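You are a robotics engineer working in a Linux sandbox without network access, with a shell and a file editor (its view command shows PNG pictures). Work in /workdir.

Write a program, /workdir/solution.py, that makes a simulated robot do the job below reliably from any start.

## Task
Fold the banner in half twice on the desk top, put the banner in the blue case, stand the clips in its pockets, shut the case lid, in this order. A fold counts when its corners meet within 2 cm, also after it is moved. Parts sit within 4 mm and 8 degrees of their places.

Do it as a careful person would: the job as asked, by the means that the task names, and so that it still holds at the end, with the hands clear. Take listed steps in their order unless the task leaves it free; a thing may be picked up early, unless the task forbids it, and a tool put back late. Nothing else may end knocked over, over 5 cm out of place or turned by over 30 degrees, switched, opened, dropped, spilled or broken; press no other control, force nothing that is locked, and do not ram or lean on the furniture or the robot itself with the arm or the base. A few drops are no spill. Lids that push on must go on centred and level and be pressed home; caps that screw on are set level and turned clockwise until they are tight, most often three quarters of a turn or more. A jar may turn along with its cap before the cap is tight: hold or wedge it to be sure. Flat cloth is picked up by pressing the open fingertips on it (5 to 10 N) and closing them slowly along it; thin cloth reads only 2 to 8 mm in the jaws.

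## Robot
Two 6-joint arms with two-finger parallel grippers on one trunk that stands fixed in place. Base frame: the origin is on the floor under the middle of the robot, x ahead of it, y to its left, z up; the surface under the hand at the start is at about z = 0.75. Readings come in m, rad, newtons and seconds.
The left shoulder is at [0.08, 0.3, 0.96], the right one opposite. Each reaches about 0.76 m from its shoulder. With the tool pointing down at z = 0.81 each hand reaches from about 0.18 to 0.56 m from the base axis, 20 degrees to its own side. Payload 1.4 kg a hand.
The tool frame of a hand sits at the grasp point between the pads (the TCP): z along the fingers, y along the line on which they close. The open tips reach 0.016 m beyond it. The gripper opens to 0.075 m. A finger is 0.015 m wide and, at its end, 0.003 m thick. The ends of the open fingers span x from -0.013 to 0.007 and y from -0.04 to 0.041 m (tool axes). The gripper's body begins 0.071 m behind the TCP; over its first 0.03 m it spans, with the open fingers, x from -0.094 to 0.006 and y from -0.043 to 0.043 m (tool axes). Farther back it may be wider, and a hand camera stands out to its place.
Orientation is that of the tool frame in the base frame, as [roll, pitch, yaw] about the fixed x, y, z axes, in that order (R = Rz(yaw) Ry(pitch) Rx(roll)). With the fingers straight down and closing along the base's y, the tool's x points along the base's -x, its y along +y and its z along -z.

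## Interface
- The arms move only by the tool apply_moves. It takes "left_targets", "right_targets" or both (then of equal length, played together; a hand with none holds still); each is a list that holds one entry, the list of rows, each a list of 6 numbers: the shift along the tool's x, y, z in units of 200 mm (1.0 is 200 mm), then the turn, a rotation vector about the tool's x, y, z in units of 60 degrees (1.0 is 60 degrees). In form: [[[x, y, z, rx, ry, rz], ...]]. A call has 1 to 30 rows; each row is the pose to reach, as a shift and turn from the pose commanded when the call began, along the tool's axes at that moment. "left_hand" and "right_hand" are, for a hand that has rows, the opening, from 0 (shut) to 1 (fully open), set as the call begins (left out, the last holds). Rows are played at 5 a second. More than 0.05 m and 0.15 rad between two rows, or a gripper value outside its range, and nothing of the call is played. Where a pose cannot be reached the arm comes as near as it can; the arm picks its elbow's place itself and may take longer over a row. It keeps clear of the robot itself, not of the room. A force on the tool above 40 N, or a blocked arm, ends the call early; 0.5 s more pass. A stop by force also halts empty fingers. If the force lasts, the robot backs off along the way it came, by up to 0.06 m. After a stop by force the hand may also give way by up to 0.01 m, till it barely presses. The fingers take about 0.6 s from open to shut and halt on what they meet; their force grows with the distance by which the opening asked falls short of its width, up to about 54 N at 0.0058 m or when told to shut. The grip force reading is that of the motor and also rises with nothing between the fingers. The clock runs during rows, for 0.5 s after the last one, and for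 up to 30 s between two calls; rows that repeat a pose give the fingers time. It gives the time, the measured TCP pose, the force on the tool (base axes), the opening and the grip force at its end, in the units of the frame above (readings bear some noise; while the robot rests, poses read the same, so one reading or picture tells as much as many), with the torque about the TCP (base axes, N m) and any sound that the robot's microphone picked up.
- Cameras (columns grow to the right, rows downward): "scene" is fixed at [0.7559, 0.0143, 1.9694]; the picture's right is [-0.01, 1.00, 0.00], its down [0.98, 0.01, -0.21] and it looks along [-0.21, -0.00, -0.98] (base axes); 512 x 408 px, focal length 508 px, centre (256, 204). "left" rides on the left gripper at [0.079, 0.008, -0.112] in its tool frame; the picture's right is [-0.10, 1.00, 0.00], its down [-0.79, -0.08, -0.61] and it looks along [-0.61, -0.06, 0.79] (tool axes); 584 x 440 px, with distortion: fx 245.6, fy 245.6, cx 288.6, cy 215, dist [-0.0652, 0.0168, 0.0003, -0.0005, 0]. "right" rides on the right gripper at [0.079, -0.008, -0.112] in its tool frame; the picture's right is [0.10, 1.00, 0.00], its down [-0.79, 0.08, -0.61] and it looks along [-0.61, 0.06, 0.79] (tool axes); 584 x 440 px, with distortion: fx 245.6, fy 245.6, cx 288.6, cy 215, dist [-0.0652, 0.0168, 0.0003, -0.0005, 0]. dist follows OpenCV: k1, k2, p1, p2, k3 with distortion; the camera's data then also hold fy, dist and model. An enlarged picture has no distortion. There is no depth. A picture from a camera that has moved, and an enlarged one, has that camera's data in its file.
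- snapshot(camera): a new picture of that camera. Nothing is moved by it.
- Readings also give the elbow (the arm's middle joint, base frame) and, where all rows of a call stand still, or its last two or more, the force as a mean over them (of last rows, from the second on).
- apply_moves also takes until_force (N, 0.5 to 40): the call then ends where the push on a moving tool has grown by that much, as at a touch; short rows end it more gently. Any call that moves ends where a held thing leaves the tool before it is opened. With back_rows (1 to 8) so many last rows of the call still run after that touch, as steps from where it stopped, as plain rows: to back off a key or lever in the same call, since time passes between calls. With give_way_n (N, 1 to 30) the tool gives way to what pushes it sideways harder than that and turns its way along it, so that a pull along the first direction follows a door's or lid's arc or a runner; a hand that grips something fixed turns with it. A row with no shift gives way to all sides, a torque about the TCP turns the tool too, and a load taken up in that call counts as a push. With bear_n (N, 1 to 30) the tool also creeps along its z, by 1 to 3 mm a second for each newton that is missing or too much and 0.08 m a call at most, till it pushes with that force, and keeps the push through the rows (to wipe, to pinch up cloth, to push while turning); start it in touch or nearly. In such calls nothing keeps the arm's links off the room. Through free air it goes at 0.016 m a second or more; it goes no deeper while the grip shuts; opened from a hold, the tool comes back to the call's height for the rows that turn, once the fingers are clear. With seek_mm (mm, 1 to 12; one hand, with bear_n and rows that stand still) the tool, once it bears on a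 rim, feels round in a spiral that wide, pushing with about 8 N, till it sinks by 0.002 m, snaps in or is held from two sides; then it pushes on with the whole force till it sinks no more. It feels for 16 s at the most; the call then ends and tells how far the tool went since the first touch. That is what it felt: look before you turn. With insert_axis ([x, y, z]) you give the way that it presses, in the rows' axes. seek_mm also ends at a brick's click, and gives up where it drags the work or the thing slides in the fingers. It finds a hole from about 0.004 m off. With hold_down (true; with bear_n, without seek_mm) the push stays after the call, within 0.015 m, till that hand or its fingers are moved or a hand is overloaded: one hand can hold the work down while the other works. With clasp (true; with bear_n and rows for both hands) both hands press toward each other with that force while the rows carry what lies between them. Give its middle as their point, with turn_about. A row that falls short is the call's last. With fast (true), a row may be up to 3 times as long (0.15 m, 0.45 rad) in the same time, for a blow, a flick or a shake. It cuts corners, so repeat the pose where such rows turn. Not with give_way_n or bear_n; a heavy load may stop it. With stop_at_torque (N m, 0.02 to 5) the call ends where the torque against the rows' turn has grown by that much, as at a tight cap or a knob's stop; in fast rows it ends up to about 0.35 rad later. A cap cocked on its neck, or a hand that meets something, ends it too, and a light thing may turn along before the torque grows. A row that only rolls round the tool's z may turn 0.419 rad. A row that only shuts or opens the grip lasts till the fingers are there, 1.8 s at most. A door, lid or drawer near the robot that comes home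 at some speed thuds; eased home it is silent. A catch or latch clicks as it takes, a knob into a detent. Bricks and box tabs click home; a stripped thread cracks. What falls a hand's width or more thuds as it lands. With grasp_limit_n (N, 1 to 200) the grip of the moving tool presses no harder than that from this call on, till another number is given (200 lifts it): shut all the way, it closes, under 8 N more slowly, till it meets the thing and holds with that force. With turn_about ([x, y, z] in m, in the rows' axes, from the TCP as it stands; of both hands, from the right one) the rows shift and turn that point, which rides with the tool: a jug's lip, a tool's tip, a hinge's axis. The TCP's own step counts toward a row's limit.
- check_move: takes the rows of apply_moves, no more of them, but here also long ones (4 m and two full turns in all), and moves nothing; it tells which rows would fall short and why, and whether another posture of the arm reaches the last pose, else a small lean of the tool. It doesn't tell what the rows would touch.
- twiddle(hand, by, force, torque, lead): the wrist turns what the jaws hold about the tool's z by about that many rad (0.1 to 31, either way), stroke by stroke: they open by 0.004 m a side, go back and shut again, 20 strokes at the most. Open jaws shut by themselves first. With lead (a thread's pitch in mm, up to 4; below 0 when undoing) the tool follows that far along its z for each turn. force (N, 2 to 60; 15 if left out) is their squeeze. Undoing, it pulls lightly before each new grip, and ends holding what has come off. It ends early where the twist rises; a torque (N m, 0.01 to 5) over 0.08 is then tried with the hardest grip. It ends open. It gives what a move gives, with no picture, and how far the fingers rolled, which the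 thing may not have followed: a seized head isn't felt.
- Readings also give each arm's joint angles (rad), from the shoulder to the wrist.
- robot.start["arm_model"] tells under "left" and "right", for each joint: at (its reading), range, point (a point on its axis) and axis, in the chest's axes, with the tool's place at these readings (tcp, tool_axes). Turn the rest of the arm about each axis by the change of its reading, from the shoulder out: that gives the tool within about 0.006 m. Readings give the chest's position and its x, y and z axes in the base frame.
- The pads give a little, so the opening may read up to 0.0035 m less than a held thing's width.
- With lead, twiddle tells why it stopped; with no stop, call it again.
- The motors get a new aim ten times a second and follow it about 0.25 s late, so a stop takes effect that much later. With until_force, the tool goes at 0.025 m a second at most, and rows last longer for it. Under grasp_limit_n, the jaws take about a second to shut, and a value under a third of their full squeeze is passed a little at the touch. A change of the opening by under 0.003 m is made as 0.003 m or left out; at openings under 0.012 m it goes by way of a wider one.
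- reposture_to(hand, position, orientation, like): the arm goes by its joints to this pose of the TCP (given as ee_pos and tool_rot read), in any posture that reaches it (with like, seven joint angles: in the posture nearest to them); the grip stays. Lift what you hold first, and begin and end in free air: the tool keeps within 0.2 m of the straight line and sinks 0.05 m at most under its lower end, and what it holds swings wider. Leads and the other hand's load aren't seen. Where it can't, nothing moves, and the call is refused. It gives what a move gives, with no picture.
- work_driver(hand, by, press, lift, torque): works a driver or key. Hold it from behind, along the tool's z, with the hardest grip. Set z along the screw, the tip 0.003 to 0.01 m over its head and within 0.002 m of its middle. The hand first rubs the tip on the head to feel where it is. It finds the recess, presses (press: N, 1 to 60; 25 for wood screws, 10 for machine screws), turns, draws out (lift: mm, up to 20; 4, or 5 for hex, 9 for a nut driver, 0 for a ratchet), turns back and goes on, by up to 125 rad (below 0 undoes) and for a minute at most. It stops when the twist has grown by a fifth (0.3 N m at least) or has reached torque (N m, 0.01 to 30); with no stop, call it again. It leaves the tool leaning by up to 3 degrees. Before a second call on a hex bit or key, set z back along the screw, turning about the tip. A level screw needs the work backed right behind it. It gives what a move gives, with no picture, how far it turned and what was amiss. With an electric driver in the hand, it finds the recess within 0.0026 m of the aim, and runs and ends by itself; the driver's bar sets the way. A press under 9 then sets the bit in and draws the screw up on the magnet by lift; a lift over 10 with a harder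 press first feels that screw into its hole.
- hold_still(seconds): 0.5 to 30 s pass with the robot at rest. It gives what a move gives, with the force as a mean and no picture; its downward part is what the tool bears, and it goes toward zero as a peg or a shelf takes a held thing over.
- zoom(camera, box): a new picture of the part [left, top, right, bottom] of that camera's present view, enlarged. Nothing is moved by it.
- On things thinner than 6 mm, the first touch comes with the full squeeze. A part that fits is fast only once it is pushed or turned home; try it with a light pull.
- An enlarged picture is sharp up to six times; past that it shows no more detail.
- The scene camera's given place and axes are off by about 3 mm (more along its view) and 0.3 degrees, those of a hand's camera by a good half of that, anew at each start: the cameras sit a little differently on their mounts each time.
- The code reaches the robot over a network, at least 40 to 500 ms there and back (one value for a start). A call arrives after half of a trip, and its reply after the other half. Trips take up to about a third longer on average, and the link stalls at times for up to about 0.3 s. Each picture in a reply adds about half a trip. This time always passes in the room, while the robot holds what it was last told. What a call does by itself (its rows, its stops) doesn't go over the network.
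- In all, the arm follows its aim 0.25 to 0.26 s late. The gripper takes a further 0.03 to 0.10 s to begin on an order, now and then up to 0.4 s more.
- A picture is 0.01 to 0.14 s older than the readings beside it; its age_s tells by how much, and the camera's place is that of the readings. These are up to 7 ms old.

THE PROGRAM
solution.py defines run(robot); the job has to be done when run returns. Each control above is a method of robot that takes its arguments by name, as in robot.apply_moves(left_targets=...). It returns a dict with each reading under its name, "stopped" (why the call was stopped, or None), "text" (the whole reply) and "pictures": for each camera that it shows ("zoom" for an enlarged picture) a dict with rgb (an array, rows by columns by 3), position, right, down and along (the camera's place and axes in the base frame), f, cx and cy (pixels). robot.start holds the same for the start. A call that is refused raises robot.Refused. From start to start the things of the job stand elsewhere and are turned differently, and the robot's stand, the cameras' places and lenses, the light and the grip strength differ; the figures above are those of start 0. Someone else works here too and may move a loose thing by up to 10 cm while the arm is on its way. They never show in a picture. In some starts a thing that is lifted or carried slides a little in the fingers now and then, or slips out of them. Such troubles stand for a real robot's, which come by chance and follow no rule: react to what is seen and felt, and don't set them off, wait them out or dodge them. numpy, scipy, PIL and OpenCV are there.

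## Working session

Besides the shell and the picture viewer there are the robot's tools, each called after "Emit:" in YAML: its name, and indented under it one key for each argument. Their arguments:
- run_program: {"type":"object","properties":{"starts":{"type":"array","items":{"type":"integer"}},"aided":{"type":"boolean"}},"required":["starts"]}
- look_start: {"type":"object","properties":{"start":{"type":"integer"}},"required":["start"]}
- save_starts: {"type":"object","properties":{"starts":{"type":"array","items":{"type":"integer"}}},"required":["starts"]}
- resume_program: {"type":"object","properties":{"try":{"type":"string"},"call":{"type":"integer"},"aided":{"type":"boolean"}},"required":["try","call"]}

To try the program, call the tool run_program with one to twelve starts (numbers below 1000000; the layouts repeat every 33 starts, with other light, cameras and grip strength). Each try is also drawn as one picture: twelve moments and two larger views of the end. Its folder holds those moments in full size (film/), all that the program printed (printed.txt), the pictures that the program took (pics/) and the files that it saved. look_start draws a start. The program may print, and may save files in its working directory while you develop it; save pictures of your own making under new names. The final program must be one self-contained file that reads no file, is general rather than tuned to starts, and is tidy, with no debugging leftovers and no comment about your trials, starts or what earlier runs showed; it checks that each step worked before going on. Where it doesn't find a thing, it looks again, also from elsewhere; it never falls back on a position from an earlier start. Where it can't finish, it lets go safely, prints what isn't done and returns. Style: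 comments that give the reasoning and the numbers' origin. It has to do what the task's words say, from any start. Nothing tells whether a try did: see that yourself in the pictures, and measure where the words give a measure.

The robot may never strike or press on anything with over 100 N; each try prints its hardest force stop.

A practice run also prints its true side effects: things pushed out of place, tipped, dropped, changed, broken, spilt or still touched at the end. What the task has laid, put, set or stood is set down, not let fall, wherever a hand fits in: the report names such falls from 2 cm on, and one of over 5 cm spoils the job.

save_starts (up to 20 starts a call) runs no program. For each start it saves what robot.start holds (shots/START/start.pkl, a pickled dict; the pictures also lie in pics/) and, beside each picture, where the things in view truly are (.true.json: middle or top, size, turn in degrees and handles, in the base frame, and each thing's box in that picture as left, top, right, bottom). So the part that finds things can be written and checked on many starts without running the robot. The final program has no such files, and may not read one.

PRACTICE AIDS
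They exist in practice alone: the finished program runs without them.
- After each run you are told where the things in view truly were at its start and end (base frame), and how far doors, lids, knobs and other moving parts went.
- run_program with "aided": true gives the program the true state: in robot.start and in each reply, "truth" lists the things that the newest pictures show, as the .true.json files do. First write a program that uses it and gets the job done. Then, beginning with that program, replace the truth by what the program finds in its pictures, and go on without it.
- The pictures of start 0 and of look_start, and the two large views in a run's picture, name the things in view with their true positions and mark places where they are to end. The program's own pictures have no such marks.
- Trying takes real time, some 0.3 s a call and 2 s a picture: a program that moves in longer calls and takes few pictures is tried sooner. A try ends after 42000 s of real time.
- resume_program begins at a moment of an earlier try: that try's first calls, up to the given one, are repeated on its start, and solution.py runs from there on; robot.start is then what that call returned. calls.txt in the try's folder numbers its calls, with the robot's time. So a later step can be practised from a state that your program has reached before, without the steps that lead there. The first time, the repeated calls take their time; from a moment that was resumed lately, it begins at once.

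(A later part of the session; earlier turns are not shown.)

```bash
cd /workdir; cat src/60_fold*; cat src/90_run*
```

```text
# ---------------------------------------------------------------------------------------------
# Folding
# ---------------------------------------------------------------------------------------------

OVERDRAW = 0.03  # the folded banner is drawn on by this much while it is laid down, which pulls it straight
CREASE, OPEN_SIDE = 0, 1  # the strip's far and near edge
# For the pleats there: how far inside the edge the fingers' middle keeps, and their opening and stroke on flat cloth.
# At the crease they have to take both layers and not the upper one alone; at the open side they stand clear of a broad hump.
CROSS_PLEATS = {CREASE: (0.009, ON_FLAT, GATHERED), OPEN_SIDE: (0.018, 0.068, 0.034)}
RIDGE_PULL = 0.007  # drawn away by the pleat at the crease, the halves lag and close in at the open side by about as much
STEEP = 0.025  # with less gathered at the open side, the hump there is so broad that the fingers would stand on its flanks
# The openings allow for the errors of camera and arm; the right fingers also have to clear the ridge's wider foot.
RIDGE_OPENINGS = {"left": 0.04, "right": 0.052}
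RIDGE_INSETS = {"left": 0.012, "right": 0.018}  # of the hands' places from the ridge's ends
SLIDING_GAP = 0.018  # loose round the packet's crease, yet too narrow for it to fall over
LEANS = np.arange(0, 0.76, 0.15)
# Of the 2 cm by which corners may lie apart, so much may show after the first fold and after both.
STRIP_APART, PACKET_APART = 0.01, 0.016


class Astride:
    """A way for a hand to stand astride a ridge of the cloth, this far along the ridge's lane.

    Two hands on one ridge are so near each other that they have to tilt apart along it and to lean to their own sides.
    """

    def __init__(self, hand, ridge, ahead, opening, tilt, lean):
        self.hand, self.ridge, self.ahead, self.opening, self.tilt, self.lean = hand, ridge, ahead, opening, tilt, lean
        self.axes = yawed(ridge.slant) @ turn([-SIDE[hand] * lean, 0, 0]) @ tool(0, tilt)
        # Where the right hand leans, its higher finger may pass over the inner layer.
        self.cost = (8 if hand == "right" else 1) * lean + 0.4 * abs(tilt)
        self.floor, self.height = 0.0, NIP_HEIGHT  # of the flat cloth as this hand feels it, and of the fingertips

    def leaning(self, more):
        return Astride(self.hand, self.ridge, self.ahead, self.opening, self.tilt, self.lean + more)

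    def pose(self, height, shut=0.0, back=0.0):
        """The pose with the lowest corner of the fingertips this far above the desk, once they have shut by that share."""
        corner = (1 - shut) * self.opening / 2 * abs(self.axes[2, 1]) + 0.007 * abs(self.axes[2, 0])
        return at(self.ridge.point(self.ahead - back), height + corner) - TIP * self.axes[:, 2], self.axes


class Folder(Spreader):
    """Each fold: pinch a pleat at both ends of its line and lift it, so that the halves hang down alike, then lay them down.

    The corners are never gripped: they hang free and trail side by side.
    """

    def drawing_up(self, grasp, lane):
        """Stations that let the hanging halves down before the desk's edge, draw them up over it and round into a lane.

        Set down on the desk's top instead, the lower half's edge would often be tucked under.
        """
        drop, inside = grasp.drop, np.sign(lane.slant) * (grasp.span / 2 + PLEAT_INSET)
        pivot = lane.point(-OVERDRAW, inside)
        slants = np.linspace(0, lane.slant, 1 + int(np.ceil(abs(lane.slant) / 0.3)))
        arc = [Lane(pivot - inside * across(heading(slant)), slant) for slant in slants]
        brink = self.edge - arc[0].origin[0]
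        # Where the gap before the desk is narrow, the hands lean away from the robot's beam and stay above it.
        lean = 10 * max(0.0, BEAM_X + 0.045 - self.edge + self.overhang)
        over = [(brink - self.overhang, drop + 0.04, lean), (brink - self.overhang, max(drop - 0.04, BEAM_HEIGHT if lean else 0), lean),
                (brink - 0.3 * self.overhang, drop - 0.04, lean), (brink + 0.3 * drop, drop - 0.045)]
        # The heights follow the curve in which a dragged cloth hangs.
        down = [(0.82 * drop - OVERDRAW / 2, 0.42 * drop), (drop - 0.012, 0.025), (drop, 0.012)]
        return ([(arc[0], *station) for station in over] + [(way, 0.58 * drop, 0.68 * drop) for way in arc]
                + [(lane, *station) for station in down])

    def best_fold_lane(self, grasp, lanes, onward, least=np.inf):
        def hardest(lane):
            stations = self.drawing_up(grasp, lane)
            return stations[-1], stations[-3], stations[-4]

        return self.best_lane(grasp, lanes, hardest, onward, least)

    def lay_folded(self, grasp, lane):
        """Lift the pleat that both hands hold and lay the halves down in the lane. Returns whether they held on."""
        arms, stations = self.arms, self.drawing_up(grasp, lane)
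        # Up on the spot at first, so that neither half is rolled over on the desk.
        spot = self.hands_lane()
        if not (self.hang(grasp, Lane(spot.origin, 0.3 * spot.slant), 0, 0.8 * grasp.drop, 0.12)
                and self.hang(grasp, *stations[0][:3]) and self.carry([arms.aim], wait=5)):
            return False
        dbg_halves(self, 'still', stations[0][0])
        return self.carry([grasp.poses(*station) for station in stations[1:]], 0.1)

    def fold_once(self, sheet):
        """Long side onto long side. Returns the strip if the corners meet, else None."""
        best, least = None, np.inf
        lanes = self.lanes((LONG, LONG), SHORT / 2, [0.0], (0.035, 0.06, 0.09, 0.12))
        for pinches in islice(self.pairs(sheet.on_sides(SHORT / 2), ON_FLAT, PLEAT), 8):
            grasp = Grasp.of(pinches, SHORT / 2 - PLEAT_HEIGHT)
            lane, cost = self.best_fold_lane(grasp, lanes, self.ease_of_folding_again, least - pinching_cost(pinches))
            if lane:
                best, least = (pinches, grasp, lane), cost + pinching_cost(pinches)
        log('plan', best and ([(mm(p.tip.place), round(np.degrees(p.yaw)), p.tilt) for p in best[0]], mm(best[2].origin)), round(least, 1))
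        if best is None:
            return None
        pinches, grasp, lane = best
        laid = self.pleat(pinches) and self.lay_folded(grasp, lane)
        if laid:
            dbg_halves(self, 'down', lane)
            self.release(dict.fromkeys(HANDS, lane.ahead), 0.04)
            self.front_outside = sheet.shows_front()
        self.let_go()
        strip = laid and self.measure()
        dbg_fold(self, 1, strip, LONG, SHORT / 2, STRIP_APART)
        return strip if strip and strip.is_neat(LONG, SHORT / 2, STRIP_APART) else None

    def ways_astride(self, hand, ridge, ahead, opening, tilts, leans):
        """Those that the arm can make, best first."""
        def is_possible(pose):
            return (joint_room(hand, *pose) > 0.08 and off_trunk(hand, pose) > TRUNK_ROOM and off_desk(hand, pose) > 0.008
                    and self.case.clearance(hand, pose, walls=False) > 0.03)

        ways = [Astride(hand, ridge, ahead, opening, tilt, lean) for tilt, lean in product(tilts, leans)]
        return sorted((way for way in ways if is_possible(way.pose(NIP_HEIGHT, 1)) and is_possible(way.pose(0.035))), key=lambda way: way.cost)

    def cross_pleat(self, middle, depth, edge, gathered=0.0):
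        """The left hand's best pinch at an edge of a strip with this midline, where so much is gathered already; or None."""
        inset, opening, stroke = CROSS_PLEATS[edge]
        gathered = np.clip(gathered, 0, stroke - 0.004)
        tip = middle.ends(depth)[edge]
        tip.place = tip.place + (inset - PLEAT_INSET) * tip.inward
        pinch = next((p for p in self.pinch_choices("left", tip, max(opening - gathered, 0.038), MIDDLE) if abs(p.yaw) < 1), None)
        if pinch:
            pinch.stroke = stroke - gathered
        return pinch

    def ridge_grips(self, ridge, depth):
        """The right and the left hand's best ways to take the two ends of a ridge, or None."""
        rights = [(right, arm_spheres("right", right.pose(NIP_HEIGHT, 1)))
                  for right in self.ways_astride("right", ridge, RIDGE_INSETS["right"], RIDGE_OPENINGS["right"], LEANS, LEANS[:5])]
        lefts = [(left, [arm_spheres("left", left.pose(*stage)) for stage in ((NIP_HEIGHT, 1), (0.03, 0), (0.09, 0))])
                 for left in self.ways_astride("left", ridge, depth - RIDGE_INSETS["left"], RIDGE_OPENINGS["left"], (-0.3, -0.15, 0, 0.15), LEANS)]
        pairs = [(right, left) for (right, holding), (left, coming) in product(rights, lefts)
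                 if all(between_spheres(holding, stage) > ARM_ROOM for stage in coming)]
        return min(pairs, key=pinching_cost, default=None)

    @lru_cache(None)
    def ease_of_folding_again(self, lane):
        """What it costs to raise a ridge and to take it, where the strip comes to lie within a centimetre of a lane."""
        costs = []
        for off in (-0.01, 0.01):
            middle = Lane(lane.origin + off, 0.0)
            pleats = [self.cross_pleat(middle, SHORT / 2, edge) for edge in CROSS_PLEATS]
            grips = all(pleats) and self.ridge_grips(middle, SHORT / 2)
            costs.append(pinching_cost(grips and (*pleats, *grips)))
        return np.mean(costs)

    def raise_ridge(self, strip, widths):
        """Raise a ridge of both layers right across a strip that had these widths. Returns the strip as it is then, or None.

        A pleat at the crease draws the halves in, which leaves a hump of both layers at the open side; it is taken twice if
        that is too low. A pleat there then makes the hump steep. Pushed together without fingers beside it, it would get a flat top.
        """
        for edge in (CREASE, CREASE, OPEN_SIDE):
            gathered = widths - strip.widths()
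            if edge == CREASE and gathered[OPEN_SIDE] > STEEP:
                continue
            pleat = self.cross_pleat(*strip.midline(), edge, gathered[edge])
            held = pleat and self.pleat([pleat])
            whole = held and (edge == CREASE or self.arms.gap("left") > TWO_LAYERS)
            if held and edge == CREASE:
                point, axes = self.arms.aim["left"]
                self.arms.go("left", (point + np.append(RIDGE_PULL * strip.ahead, 0), axes), speed=0.05, despite=(LOST,))
            if held:
                self.release({"left": np.zeros(2)}, 0.04)
            self.let_go()
            strip = whole and self.measure()
            dbg_ridge(self, edge, strip, widths)
            if not strip:
                return None
        # The outline shows whether the lower layer has come along, and whether the ridge is a double one.
        gathered = widths - strip.widths()
        return strip if gathered[OPEN_SIDE] > STEEP and gathered.max() < 0.05 else None

    def flatten(self):
        """Draw a ridge out again by sliding the strip's ends apart. Returns the strip if its corners still meet, else None."""
        strip = self.measure()
        tips = [Tip.side(tip.place + 0.03 * tip.inward, tip.inward) for tip in strip.on_sides(0.065)]
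        presses = strip.widths().min() < LONG - 0.014 and self.best_pair([tips], FULL_GAP, PLEAT)
        if presses and self.hover(presses) and not self.press(presses):
            # The soft arms lag by half of this while the fingers slide.
            self.arms.follow({p.hand: [p.pose(-p.depth, p.shift + 0.05 * SIDE[p.hand] * strip.left)] for p in presses}, 0.05, wait=2)
        strip = self.measure()
        dbg_fold(self, 1, strip, LONG, SHORT / 2, STRIP_APART); log('FLATTENED', mm(strip.widths()), mm(strip.apart(LONG, SHORT / 2)))
        return strip if strip.is_neat(LONG, SHORT / 2, PACKET_APART) and strip.widths().min() > LONG - 0.025 else None

    def take_ridge(self, astride):
        """Shut the fingers on the ridge just above the flat cloth: pressing, they would slide the upper layer over the lower."""
        arms, hand = self.arms, astride.hand
        if self.travel({hand: astride.pose(0.035)}, {hand: astride.opening}, 0.11, wait=1):
            if hand == "left":
                self.make_way()
            return False
        arms.settle([hand], 0.003, 2)
        dbg_hover(self, hand); log('   hover', hand[0], mm(arms.pose(hand)[0] - arms.aim[hand][0]))
        # The desk is felt for, as the hand's height is known to no better than a centimetre.
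        for height in np.arange(0.014, -0.03, -0.005):
            if arms.go(hand, astride.pose(height), speed=0.1):
                return False
            lag = arms.pose(hand)[0][2] - arms.aim[hand][0][2]
            if lag > 0.007:
                break
        astride.floor, astride.height = height + lag, height + lag + NIP_HEIGHT
        return self.shut_on(astride)

    def shut_on(self, astride):
        """Returns whether the fingers have the ridge between them."""
        arms, hand = self.arms, astride.hand
        for _ in range(2):
            arms.go(hand, astride.pose(astride.height), gap=astride.opening, speed=0.05)
            arms.settle([hand], 0.0015, 3)
            dbg_hover(self, hand); log('   risen', mm(astride.height), mm(arms.pose(hand)[0] - arms.aim[hand][0]))
            for shut in np.linspace(0, 1, 1 + int(np.ceil(astride.opening / 0.021)))[1:]:
                arms.play({hand: [astride.pose(astride.height, shut)]}, {hand: (1 - shut) * astride.opening}, wait=int(shut == 1),
                          grasp_limit_n=30, despite=(LOST,))
                if shut < 1:
                    arms.settle([hand], 0.0025, 2)
            dbg_hover(self, hand); log('   shut', mm(arms.pose(hand)[0] - arms.aim[hand][0]), arms.gap(hand))
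            if self.holds(hand, PINCHED):
                return arms.gap(hand) < WEDGED
            dbg_keel(self, 'miss', astride.ridge)
            astride.height -= 0.004
        return False

    def crease_grip(self, grasp, lane):
        """The right hand's best way to stand astride the middle of the packet's crease, tilted to pass the lid; or None."""
        crease = Lane(lane.point(grasp.drop, grasp.lefts["right"] - RIDGE_INSETS["right"]), lane.slant + np.pi / 2)
        return next(iter(self.ways_astride("right", crease, SHORT / 4, SLIDING_GAP, LEANS[3:], LEANS[:4])), None)

    def ease_of_stowing(self, grasp, lane):
        """What it costs to take the packet by its crease and to steer it into the case, where it lies in a lane."""
        grip = self.crease_grip(grasp, lane)
        aside = lane.point(grasp.drop)[0] - self.case.place[0] - BAY_X
        return grip.cost + 2 * abs(lane.slant + np.pi / 2) + 5 * abs(aside) if grip else np.inf

    def slide_along(self, grip, lane):
        """Let go of the packet, the right hand staying astride its crease and moving to the middle. Returns whether it got there.

        The crease then still stands upright and can be taken with all its layers. Once it has fallen over, any pinch shifts them.
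        """
        arms = self.arms
        self.release({"left": lane.ahead}, 0.04)
        self.park(["left"])
        start = grip.pose(grip.height, back=grip.ahead - RIDGE_INSETS["right"])
        if arms.go("right", start, speed=0.06) or arms.grip({"right": SLIDING_GAP}, wait=2, despite=(LOST,)):
            return False
        dbg_hover(self, 'right'); dbg_spread(self, 'opened', lane)
        return not arms.go("right", grip.pose(grip.height), speed=0.04, wait=2)

    def lies_square(self, lane):
        """Whether the packet's trailing end, which the hand leaves in view, is little wider or longer than one layer."""
        low, high = lane.origin - 0.17, lane.origin + 0.17
        view = BannerView(self.eyes.desk(low, high), low, high)
        if not view.found:
            return False
        aheads = view.line @ lane.ahead
        end = view.line[aheads < aheads.min() + 0.08]
        width = min(np.ptp(end @ across(heading(lane.slant + off))) for off in np.arange(-0.2, 0.21, 0.02))
        dbg_view(view, self); dbg_spread(self, 'FOLD2 ' + mm(width) + ' tail ' + mm(aheads.min() - lane.origin @ lane.ahead), lane)
        # Halves that are alike end a centimetre or so ahead of the lane's start.
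        return width < SHORT / 2 + PACKET_APART and aheads.min() > lane.origin @ lane.ahead - 0.008

    def lay_packet(self, right, left):
        """Lay the strip down folded by the ridge that the hands hold. Returns the right hand's stance at the crease, or None."""
        tilt = max(right.tilt, 0.45)
        axes = {"left": tool(np.pi / 2, min(left.tilt, tilt - 0.75)), "right": tool(np.pi / 2, tilt)}
        grasp = Grasp(axes, dict.fromkeys(HANDS, 0.0), LONG / 2 - PLEAT_HEIGHT).spanning(left.ahead - right.ahead)
        lanes = self.lanes((SHORT / 2, SHORT / 2), LONG / 2, np.arange(-1.5, -0.5, 0.15), (0.04, 0.07, 0.1))
        lane, cost = self.best_fold_lane(grasp, lanes, lambda lane: self.ease_of_stowing(grasp, lane))
        log('plan', mm(right.ridge.point(right.ahead)), [(round(float(k.tilt), 2), round(float(k.lean), 2)) for k in (left, right)], lane and (mm(lane.origin), round(float(lane.slant), 2)), round(cost, 1))
        if lane and self.lay_folded(grasp, lane):
            dbg_halves(self, 'down', lane)
            grip = self.crease_grip(grasp, lane)
            grip.height = right.floor + NIP_HEIGHT - LAYER / 2
            if self.slide_along(grip, lane) and self.lies_square(lane):
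                return grip
        self.let_go()
        return None

    def fold_again(self, strip):
        """One end of the strip onto the other. If the corners meet, returns the right hand's stance at the crease, else None.

        From above, the fingers would catch only the upper layer at the open side. So the pleat is begun at the crease,
        where the layers are one, and stands right across before the hands take it.
        """
        widths = strip.widths()
        for _ in range(3):
            ridged = self.raise_ridge(strip, widths)
            grips = ridged and self.ridge_grips(*ridged.midline())
            # A grip on both layers read 2.4 mm or more.
            taken = grips and self.take_ridge(grips[0]) and self.arms.gap("right") > 0.0023
            # The robot may reckon the left elbow nearer to the right wrist than it is, and hold it back.
            if taken and any(map(self.take_ridge, (grips[1], grips[1].leaning(0.2)))):
                return self.lay_packet(*grips)
            self.let_go()
            strip = self.flatten()
            if not strip:
                break
        return None
# ---------------------------------------------------------------------------------------------
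# The job
# ---------------------------------------------------------------------------------------------


def get_ready(crew):
    """Clear the scene camera's view, find the case, and learn from it how far off arms and cameras are."""
    arms = crew.arms
    arms.follow({hand: [raised(arms.aim[hand], 0.04), PARKED[hand]] for hand in HANDS}, 0.4)
    crew.locate_case()
    calibrate(crew.eyes)


def run(robot):
    arms = Arms(robot)
    eyes = Eyes(robot, arms)
    cloth, clips, lid = Stower(arms, eyes), ClipHands(arms, eyes), LidHand(arms, eyes)
    steps = [("find the case", lambda: get_ready(cloth)),
             ("fold the banner twice and put it in the case", lambda: cloth.pack(clips.clear_lane)),
             ("stand the clips in the pockets", clips.stand_clips),
             ("shut the lid", lid.shut_lid)]
    for number, (_, step) in enumerate(steps):
        try:
            step()
        except (Trouble, robot.Refused) as trouble:
            print(f"Stopped, as {trouble}. Not done: " + "; ".join(name for name, _ in steps[number:]) + ".")
            with suppress(Trouble, robot.Refused):
                if eyes.case:
                    cloth.let_go()
            return
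    print("The banner is folded and in the case, the clips stand in the pockets, and the lid is shut.")
```

```bash
cd /workdir; cat src/25_fit*; sed -n 1,100p src/40_eyes.py; cat dev/fc.py
```

```text
# ---------------------------------------------------------------------------------------------
# Fitting box models to pictures
# ---------------------------------------------------------------------------------------------


class Solid:
    """A thing made of boxes, each either in the thing's colour (paint 1) or not (paint 0)."""

    def __init__(self, middles, axes, halves, paints, counts):
        self.middles, self.axes, self.halves, self.paints, self.counts = middles, axes, halves, paints, counts

    @classmethod
    def of(cls, boxes, spacing):
        """From (low corner, high corner, paint) triples; edges are sampled about every spacing metres."""
        low, high, paints = (np.array(column, float) for column in zip(*boxes))
        halves = (high - low) / 2
        counts = np.round(2 * halves / spacing).astype(int)
        return cls((low + high) / 2, np.tile(np.eye(3), (len(boxes), 1, 1)), halves, paints, counts)

    def placed(self, origin, axes):
        return Solid(origin + self.middles @ axes.T, axes @ self.axes, self.halves, self.paints, self.counts)

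    def as_screen(self):
        """This solid as something that only hides others."""
        return Solid(self.middles, self.axes, self.halves, 0 * self.paints, 0 * self.counts)

    def __add__(self, other):
        return Solid(*(np.concatenate([mine, theirs]) for mine, theirs in zip(vars(self).values(), vars(other).values())))

    def edges(self):
        """Points along all edges, and the edges' directions."""
        box, along, spots = edge_pattern(self.counts.tobytes())
        points = self.middles[box] + np.einsum("nij,nj->ni", self.axes[box], spots * self.halves[box])
        return points, self.axes[box, :, along]

    def trace(self, origin, rays):
        """The paint that each ray meets first, and after how many ray lengths."""
        starts = np.einsum("bi,bij->bj", origin - self.middles, self.axes)
        paint, depth = np.zeros(len(rays)), np.full(len(rays), np.inf)
        for start, axes, half, own in zip(starts, self.axes, self.halves, self.paints):
            slowness = 1 / (rays @ axes + 1e-12)
            middle, spread = -start * slowness, half * np.abs(slowness)
            enter, leave = (middle - spread).max(1), (middle + spread).min(1)
            hit = (enter < leave) & (enter > 0) & (enter < depth)
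            paint[hit], depth[hit] = own, enter[hit]
        return paint, depth


@lru_cache(maxsize=None)
def edge_pattern(counts):
    """For each sample on the edges of boxes: its box, the axis of its edge and its place in half sizes."""
    rows = []
    for box, count in enumerate(np.frombuffer(counts, int).reshape(-1, 3)):
        for along, first, second in product(range(3), (-1, 1), (-1, 1)):
            for share in (np.arange(count[along]) + 0.5) / max(count[along], 1):
                rows.append([box, along, *np.roll([2 * share - 1, first, second], along)])
    rows = np.array(rows)
    return rows[:, 0].astype(int), rows[:, 1].astype(int), rows[:, 2:]


def look_up(image, pixels):
    pixels = pixels.astype(np.float32)
    return cv2.remap(image, pixels[..., 0], pixels[..., 1], cv2.INTER_CUBIC, borderMode=cv2.BORDER_REPLICATE)


class EdgeMatch:
    """Where the colour edges of a solid show in a picture, searched across the places where they are expected."""

    def __init__(self, solid, camera, colour, reach, hidden=None):
        points, directions = solid.edges()
        pixels = camera.pixels(points)
        normals = camera.pixels(points + 1e-3 * directions) - pixels
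        normals = normals[:, ::-1] * [-1, 1] / (np.linalg.norm(normals, axis=1, keepdims=True) + 1e-9)
        inside = ((pixels > 3) & (pixels < np.array(colour.shape[::-1]) - 4)).all(1)
        inside &= (points - camera.position) @ camera.axes[:, 2] > 0.03
        if hidden is not None:
            inside &= look_up(hidden.astype(np.float32), pixels[None])[0] < 0.5
        index = np.flatnonzero(inside)
        index = index[solid.trace(camera.position, points[index] - camera.position)[1] > 0.998]
        self.index, self.expected = index[:0], 0
        if len(index) == 0:
            return
        sides = [solid.trace(camera.position, camera.rays(pixels[index] + step * normals[index]))[0] for step in (0.2, -0.2)]
        rise = sides[0] - sides[1]
        index, normals = index[rise != 0], (normals[index] * rise[:, None])[rise != 0]
        self.expected = len(index)
        if len(index) == 0:
            return
        # Of the steps toward the thing's colour, the nearest clear one is taken.
        steps = np.arange(-reach - 1.5, reach + 1.6, 0.5)
        profile = look_up(colour, pixels[index, None] + steps[None, :, None] * normals[:, None])
        gain, steps = profile[:, 6:] - profile[:, :-6], steps[3:-3]
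        best = (gain * (1 - 0.5 * np.abs(steps) / reach)).argmax(1)
        spots = pixels[index] + steps[best, None] * normals
        # Blur mixes the two sides' colours linearly, so their shares give the edge to a fraction of a pixel.
        steps = np.arange(-2.5, 2.6, 0.5)
        mix = look_up(camera.rgb.astype(np.float32), spots[:, None] + steps[None, :, None] * normals[:, None])
        contrast = mix[:, -1] - mix[:, 0]
        share = np.einsum("nsc,nc->ns", mix - mix[:, :1], contrast) / ((contrast**2).sum(1, keepdims=True) + 1)
        spots += (2.5 - 0.5 * (np.clip(share, 0, 1).sum(1) - 0.5))[:, None] * normals
        clear = gain[np.arange(len(best)), best] > 0.35
        if hidden is not None:
            clear &= look_up(hidden.astype(np.float32), spots[None])[0] < 0.5
        self.index, self.spots, self.normals = index[clear], spots[clear], normals[clear]

    def misfit(self, points, camera):
        if len(self.index) == 0:
            return np.zeros(0)
        return ((camera.pixels(points[self.index]) - self.spots) * self.normals).sum(1)


def fit_edges(build, guess, spread, colour, reaches, hidden=None):
    """Adjust numbers till the (solid, camera) pair that build makes of them fits the edges in the picture.

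    spread tells how far off each guess may be. Returns the numbers, their covariance,
    and the share of the expected edges that were found in their place.
    """
    guess, spread = np.array(guess, float), np.array(spread, float)
    change = np.zeros(len(guess))

    def misfit(change):
        solid, camera = build(guess + change * spread)
        return match.misfit(solid.edges()[0], camera)

    for reach in reaches:
        match = EdgeMatch(*build(guess + change * spread), colour, reach, hidden)
        best = least_squares(lambda c: np.append(misfit(c), 0.5 * c), change, bounds=(-5, 5),
                             loss="cauchy", f_scale=max(0.5, reach / 5), max_nfev=10)
        change = best.x
    # Neighbouring edge points err alike, so each counts as if it were off by two pixels.
    covariance = np.linalg.inv(best.jac.T @ best.jac / 2**2 + np.eye(len(guess))) * np.outer(spread, spread)
    return guess + change * spread, covariance, (np.abs(misfit(change)) < 1.5).sum() / max(match.expected, 12)
# ---------------------------------------------------------------------------------------------
# Looking
# ---------------------------------------------------------------------------------------------

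# Drawn back and aside, the hands hide least of the desk from the scene camera.
PARKED = {hand: (np.array([0.16, 0.5 * SIDE[hand], 1.0]), tool(0.9 * SIDE[hand])) for hand in HANDS}


class Eyes:
    """Takes pictures with the cameras' true places, and keeps track of the case."""

    def __init__(self, robot, arms):
        self.robot, self.arms = robot, arms
        self.overview = Camera(robot.start["pictures"]["scene"])
        self.scene_error = np.zeros(6)
        self.mount_error = {hand: np.zeros(6) for hand in HANDS}
        self.case = self.first_case = None

    def scene(self, points=None):
        """A picture of the scene camera, enlarged to just hold the given points."""
        if points is None:
            camera = Camera(self.robot.snapshot(camera="scene")["pictures"]["scene"])
        else:
            pixels, size = self.overview.pixels(points), np.array(self.overview.rgb.shape[1::-1])
            low = np.clip(np.floor(pixels.min(0)) - 3, 0, size - 20)
            high = np.clip(np.ceil(pixels.max(0)) + 4, low + 20, size)
            camera = Camera(self.robot.zoom(camera="scene", box=[int(v) for v in (*low, *high)])["pictures"]["zoom"])
        camera = camera.moved(self.scene_error, self.overview.position)
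        camera.hidden = self._behind_arms(camera, HANDS)
        return camera

    def from_hand(self, hand):
        arms = self.arms
        camera = Camera(self.robot.snapshot(camera=hand)["pictures"][hand])
        (read_at, read_axes), (point, axes) = arms.reading(hand), arms.pose(hand)
        camera = camera.moved(np.append(point - read_at, turn_between(read_axes, axes)), read_at)
        camera = camera.moved((self.mount_error[hand].reshape(2, 3) @ axes.T).ravel(), point)
        # The outline of fingers and gripper, traced in a picture and taken back into the tool's axes.
        mask = np.zeros(camera.rgb.shape[:2], np.uint8)
        finger = np.array([[0.007, 0, 0.017], [0.007, 0.004, 0.017], [-0.005, 0.016, -0.015], [-0.028, 0.06, -0.038],
                           [-0.045, 0.05, -0.055], [-0.045, 0, -0.04]]) + [0, arms.gap(hand) / 2, 0]
        body = np.array([[x, y, z] for x, z in ((-0.03, -0.038), (-0.06, -0.13)) for y in (-0.075, 0.075)])
        for part in (finger, finger * [1, -1, 1], body):
            fill_hull(mask, camera.pixels(point + part @ axes.T))
        camera.hidden = cv2.dilate(mask, disc(3)) > 0
        return camera

    def _behind_arms(self, camera, hands):
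        """The pixels that the arms may hide, from generous boxes round their links."""
        mask = np.zeros(camera.rgb.shape[:2], np.uint8)
        cube = box_corners([-1] * 3, [1] * 3)
        for hand in hands:
            point, axes = self.arms.pose(hand)
            links = [np.append(ARM_ROOT[hand], SHOULDER_Z), np.array(self.arms.state[hand + "_elbow"]),
                     point - axes @ (WRIST_TO_TCP + [0, 0, WRIST_LINK]), point - axes @ (WRIST_TO_TCP - [0, 0, 0.05])]
            for start, end, girth in zip(links, links[1:], (0.04, 0.04, 0.05)):
                fill_hull(mask, camera.pixels(np.vstack([start + girth * cube, end + girth * cube])))
            half = self.arms.gap(hand) / 2
            fingers = np.vstack([box_corners([-0.013, -half - 0.004, 0], [0.007, half + 0.004, TIP]),
                                 box_corners([-0.085, -0.06, -0.11], [0.006, 0.06, -0.06])])
            for part in (fingers, box_corners([0, -0.03, -0.16], [0.105, 0.03, -0.09])):
                fill_hull(mask, camera.pixels(point + part @ axes.T))
        return mask > 0

    def find_case(self, camera):
        """Look for the open case all over the desk, and fit it in an enlarged picture. Returns whether it was found."""
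        colour = blueness(camera.rgb)
        chart = Chart([0.1, -0.9], [0.8, 0.5], FRAME_TOP, 0.005)
        seen = camera.sample(np.where(camera.hidden, 0, colour - 0.5).astype(np.float32), chart.points)
        # From above it is a blue square with a grey frame round four pockets, and bare desk before and beside it.
        offsets = np.stack(np.meshgrid(*[np.arange(-0.22, 0.221, 0.005)] * 2, indexing="ij"), -1)
        yaws, scores = np.radians(np.arange(-36, 37, 6)), []
        for yaw in yaws:
            x, y = np.moveaxis(offsets @ yawed(yaw)[:2, :2], -1, 0)
            out = np.maximum(abs(x), abs(y)) - CASE_HALF
            pocket = (abs(x - POCKET_X) < POCKET_HALF[0]) & (np.abs(y[..., None] - POCKET_YS).min(-1) < POCKET_HALF[1])
            pattern = np.select([(out > 0.02) & (out < 0.05) & (x < 0), out > 0, pocket, x < DIVIDER_X[0]], [-1, 0, 2, -2], 1)
            scores.append(cv2.filter2D(seen, -1, pattern.astype(np.float32), borderType=cv2.BORDER_CONSTANT))
        score, yaw = np.max(scores, 0), yaws[np.argmax(scores, 0)]
        peaks = np.argwhere(score == ndimage.maximum_filter(score, 9))
        peaks = sorted(map(tuple, peaks), key=lambda peak: -score[peak])[:6]
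        # Other blue things look much the same at this coarse scale; the edges tell them apart.
        fits = [self._fit_case(camera, Case(*chart.points[peak][:2], yaw[peak]), (8, 5, 3)) for peak in peaks]
        if not self.check_case(max(fits, key=lambda fit: fit[1])[0]):
            return False
        self.first_case = self.first_case or self.case
        return True

    def check_case(self, *guesses):
        """Fit the case, which is light and may have been pushed, in an enlarged picture. Returns whether it fits."""
        camera = self.scene(guesses[0].point(box_corners([-0.18, -0.17, 0], [0.2, 0.17, 0.1])))
        camera.hidden |= covered(camera.rgb)
        case, match = max((self._fit_case(camera, guess, (12, 6, 3)) for guess in guesses), key=lambda fit: fit[1])
        log('case', mm(case.place), np.degrees([case.yaw, case.lid]).round(1), round(match, 2))
        if match > 0.5:
            self.case = case
        return match > 0.5

    @staticmethod
    def _fit_case(camera, guess, reaches):
exec(open('/workdir/dev/lib.py').read())
import multiprocessing as mp
def one(f):
    cam=load(f); out=[]
    class E(Eyes):
        def __init__(s): s.case=s.first_case=None
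        def check_case(s,*g): s.case=g[0]; return True
    e=E(); fits=[]
    orig=Eyes._fit_case
    def spy(camera,guess,reaches):
        r=orig(camera,guess,reaches); m=EdgeMatch(r[0].solid(),camera,blueness(camera.rgb),3,camera.hidden); fits.append((mm(r[0].place),round(r[1],2),m.expected)); return r
    e._fit_case=spy; e.find_case(cam)
    fits.sort(key=lambda x:-x[1])
    return f.split('/')[-3], mm(e.case.place), fits[:3]
fs=sorted(glob.glob('/workdir/runs/05[1-4]*/pics/000_scene.png'))+sorted(glob.glob('/workdir/shots/*/pics/000_scene.png'))
with mp.Pool(2) as p:
    for r in p.imap(one,fs): print(*r)
```

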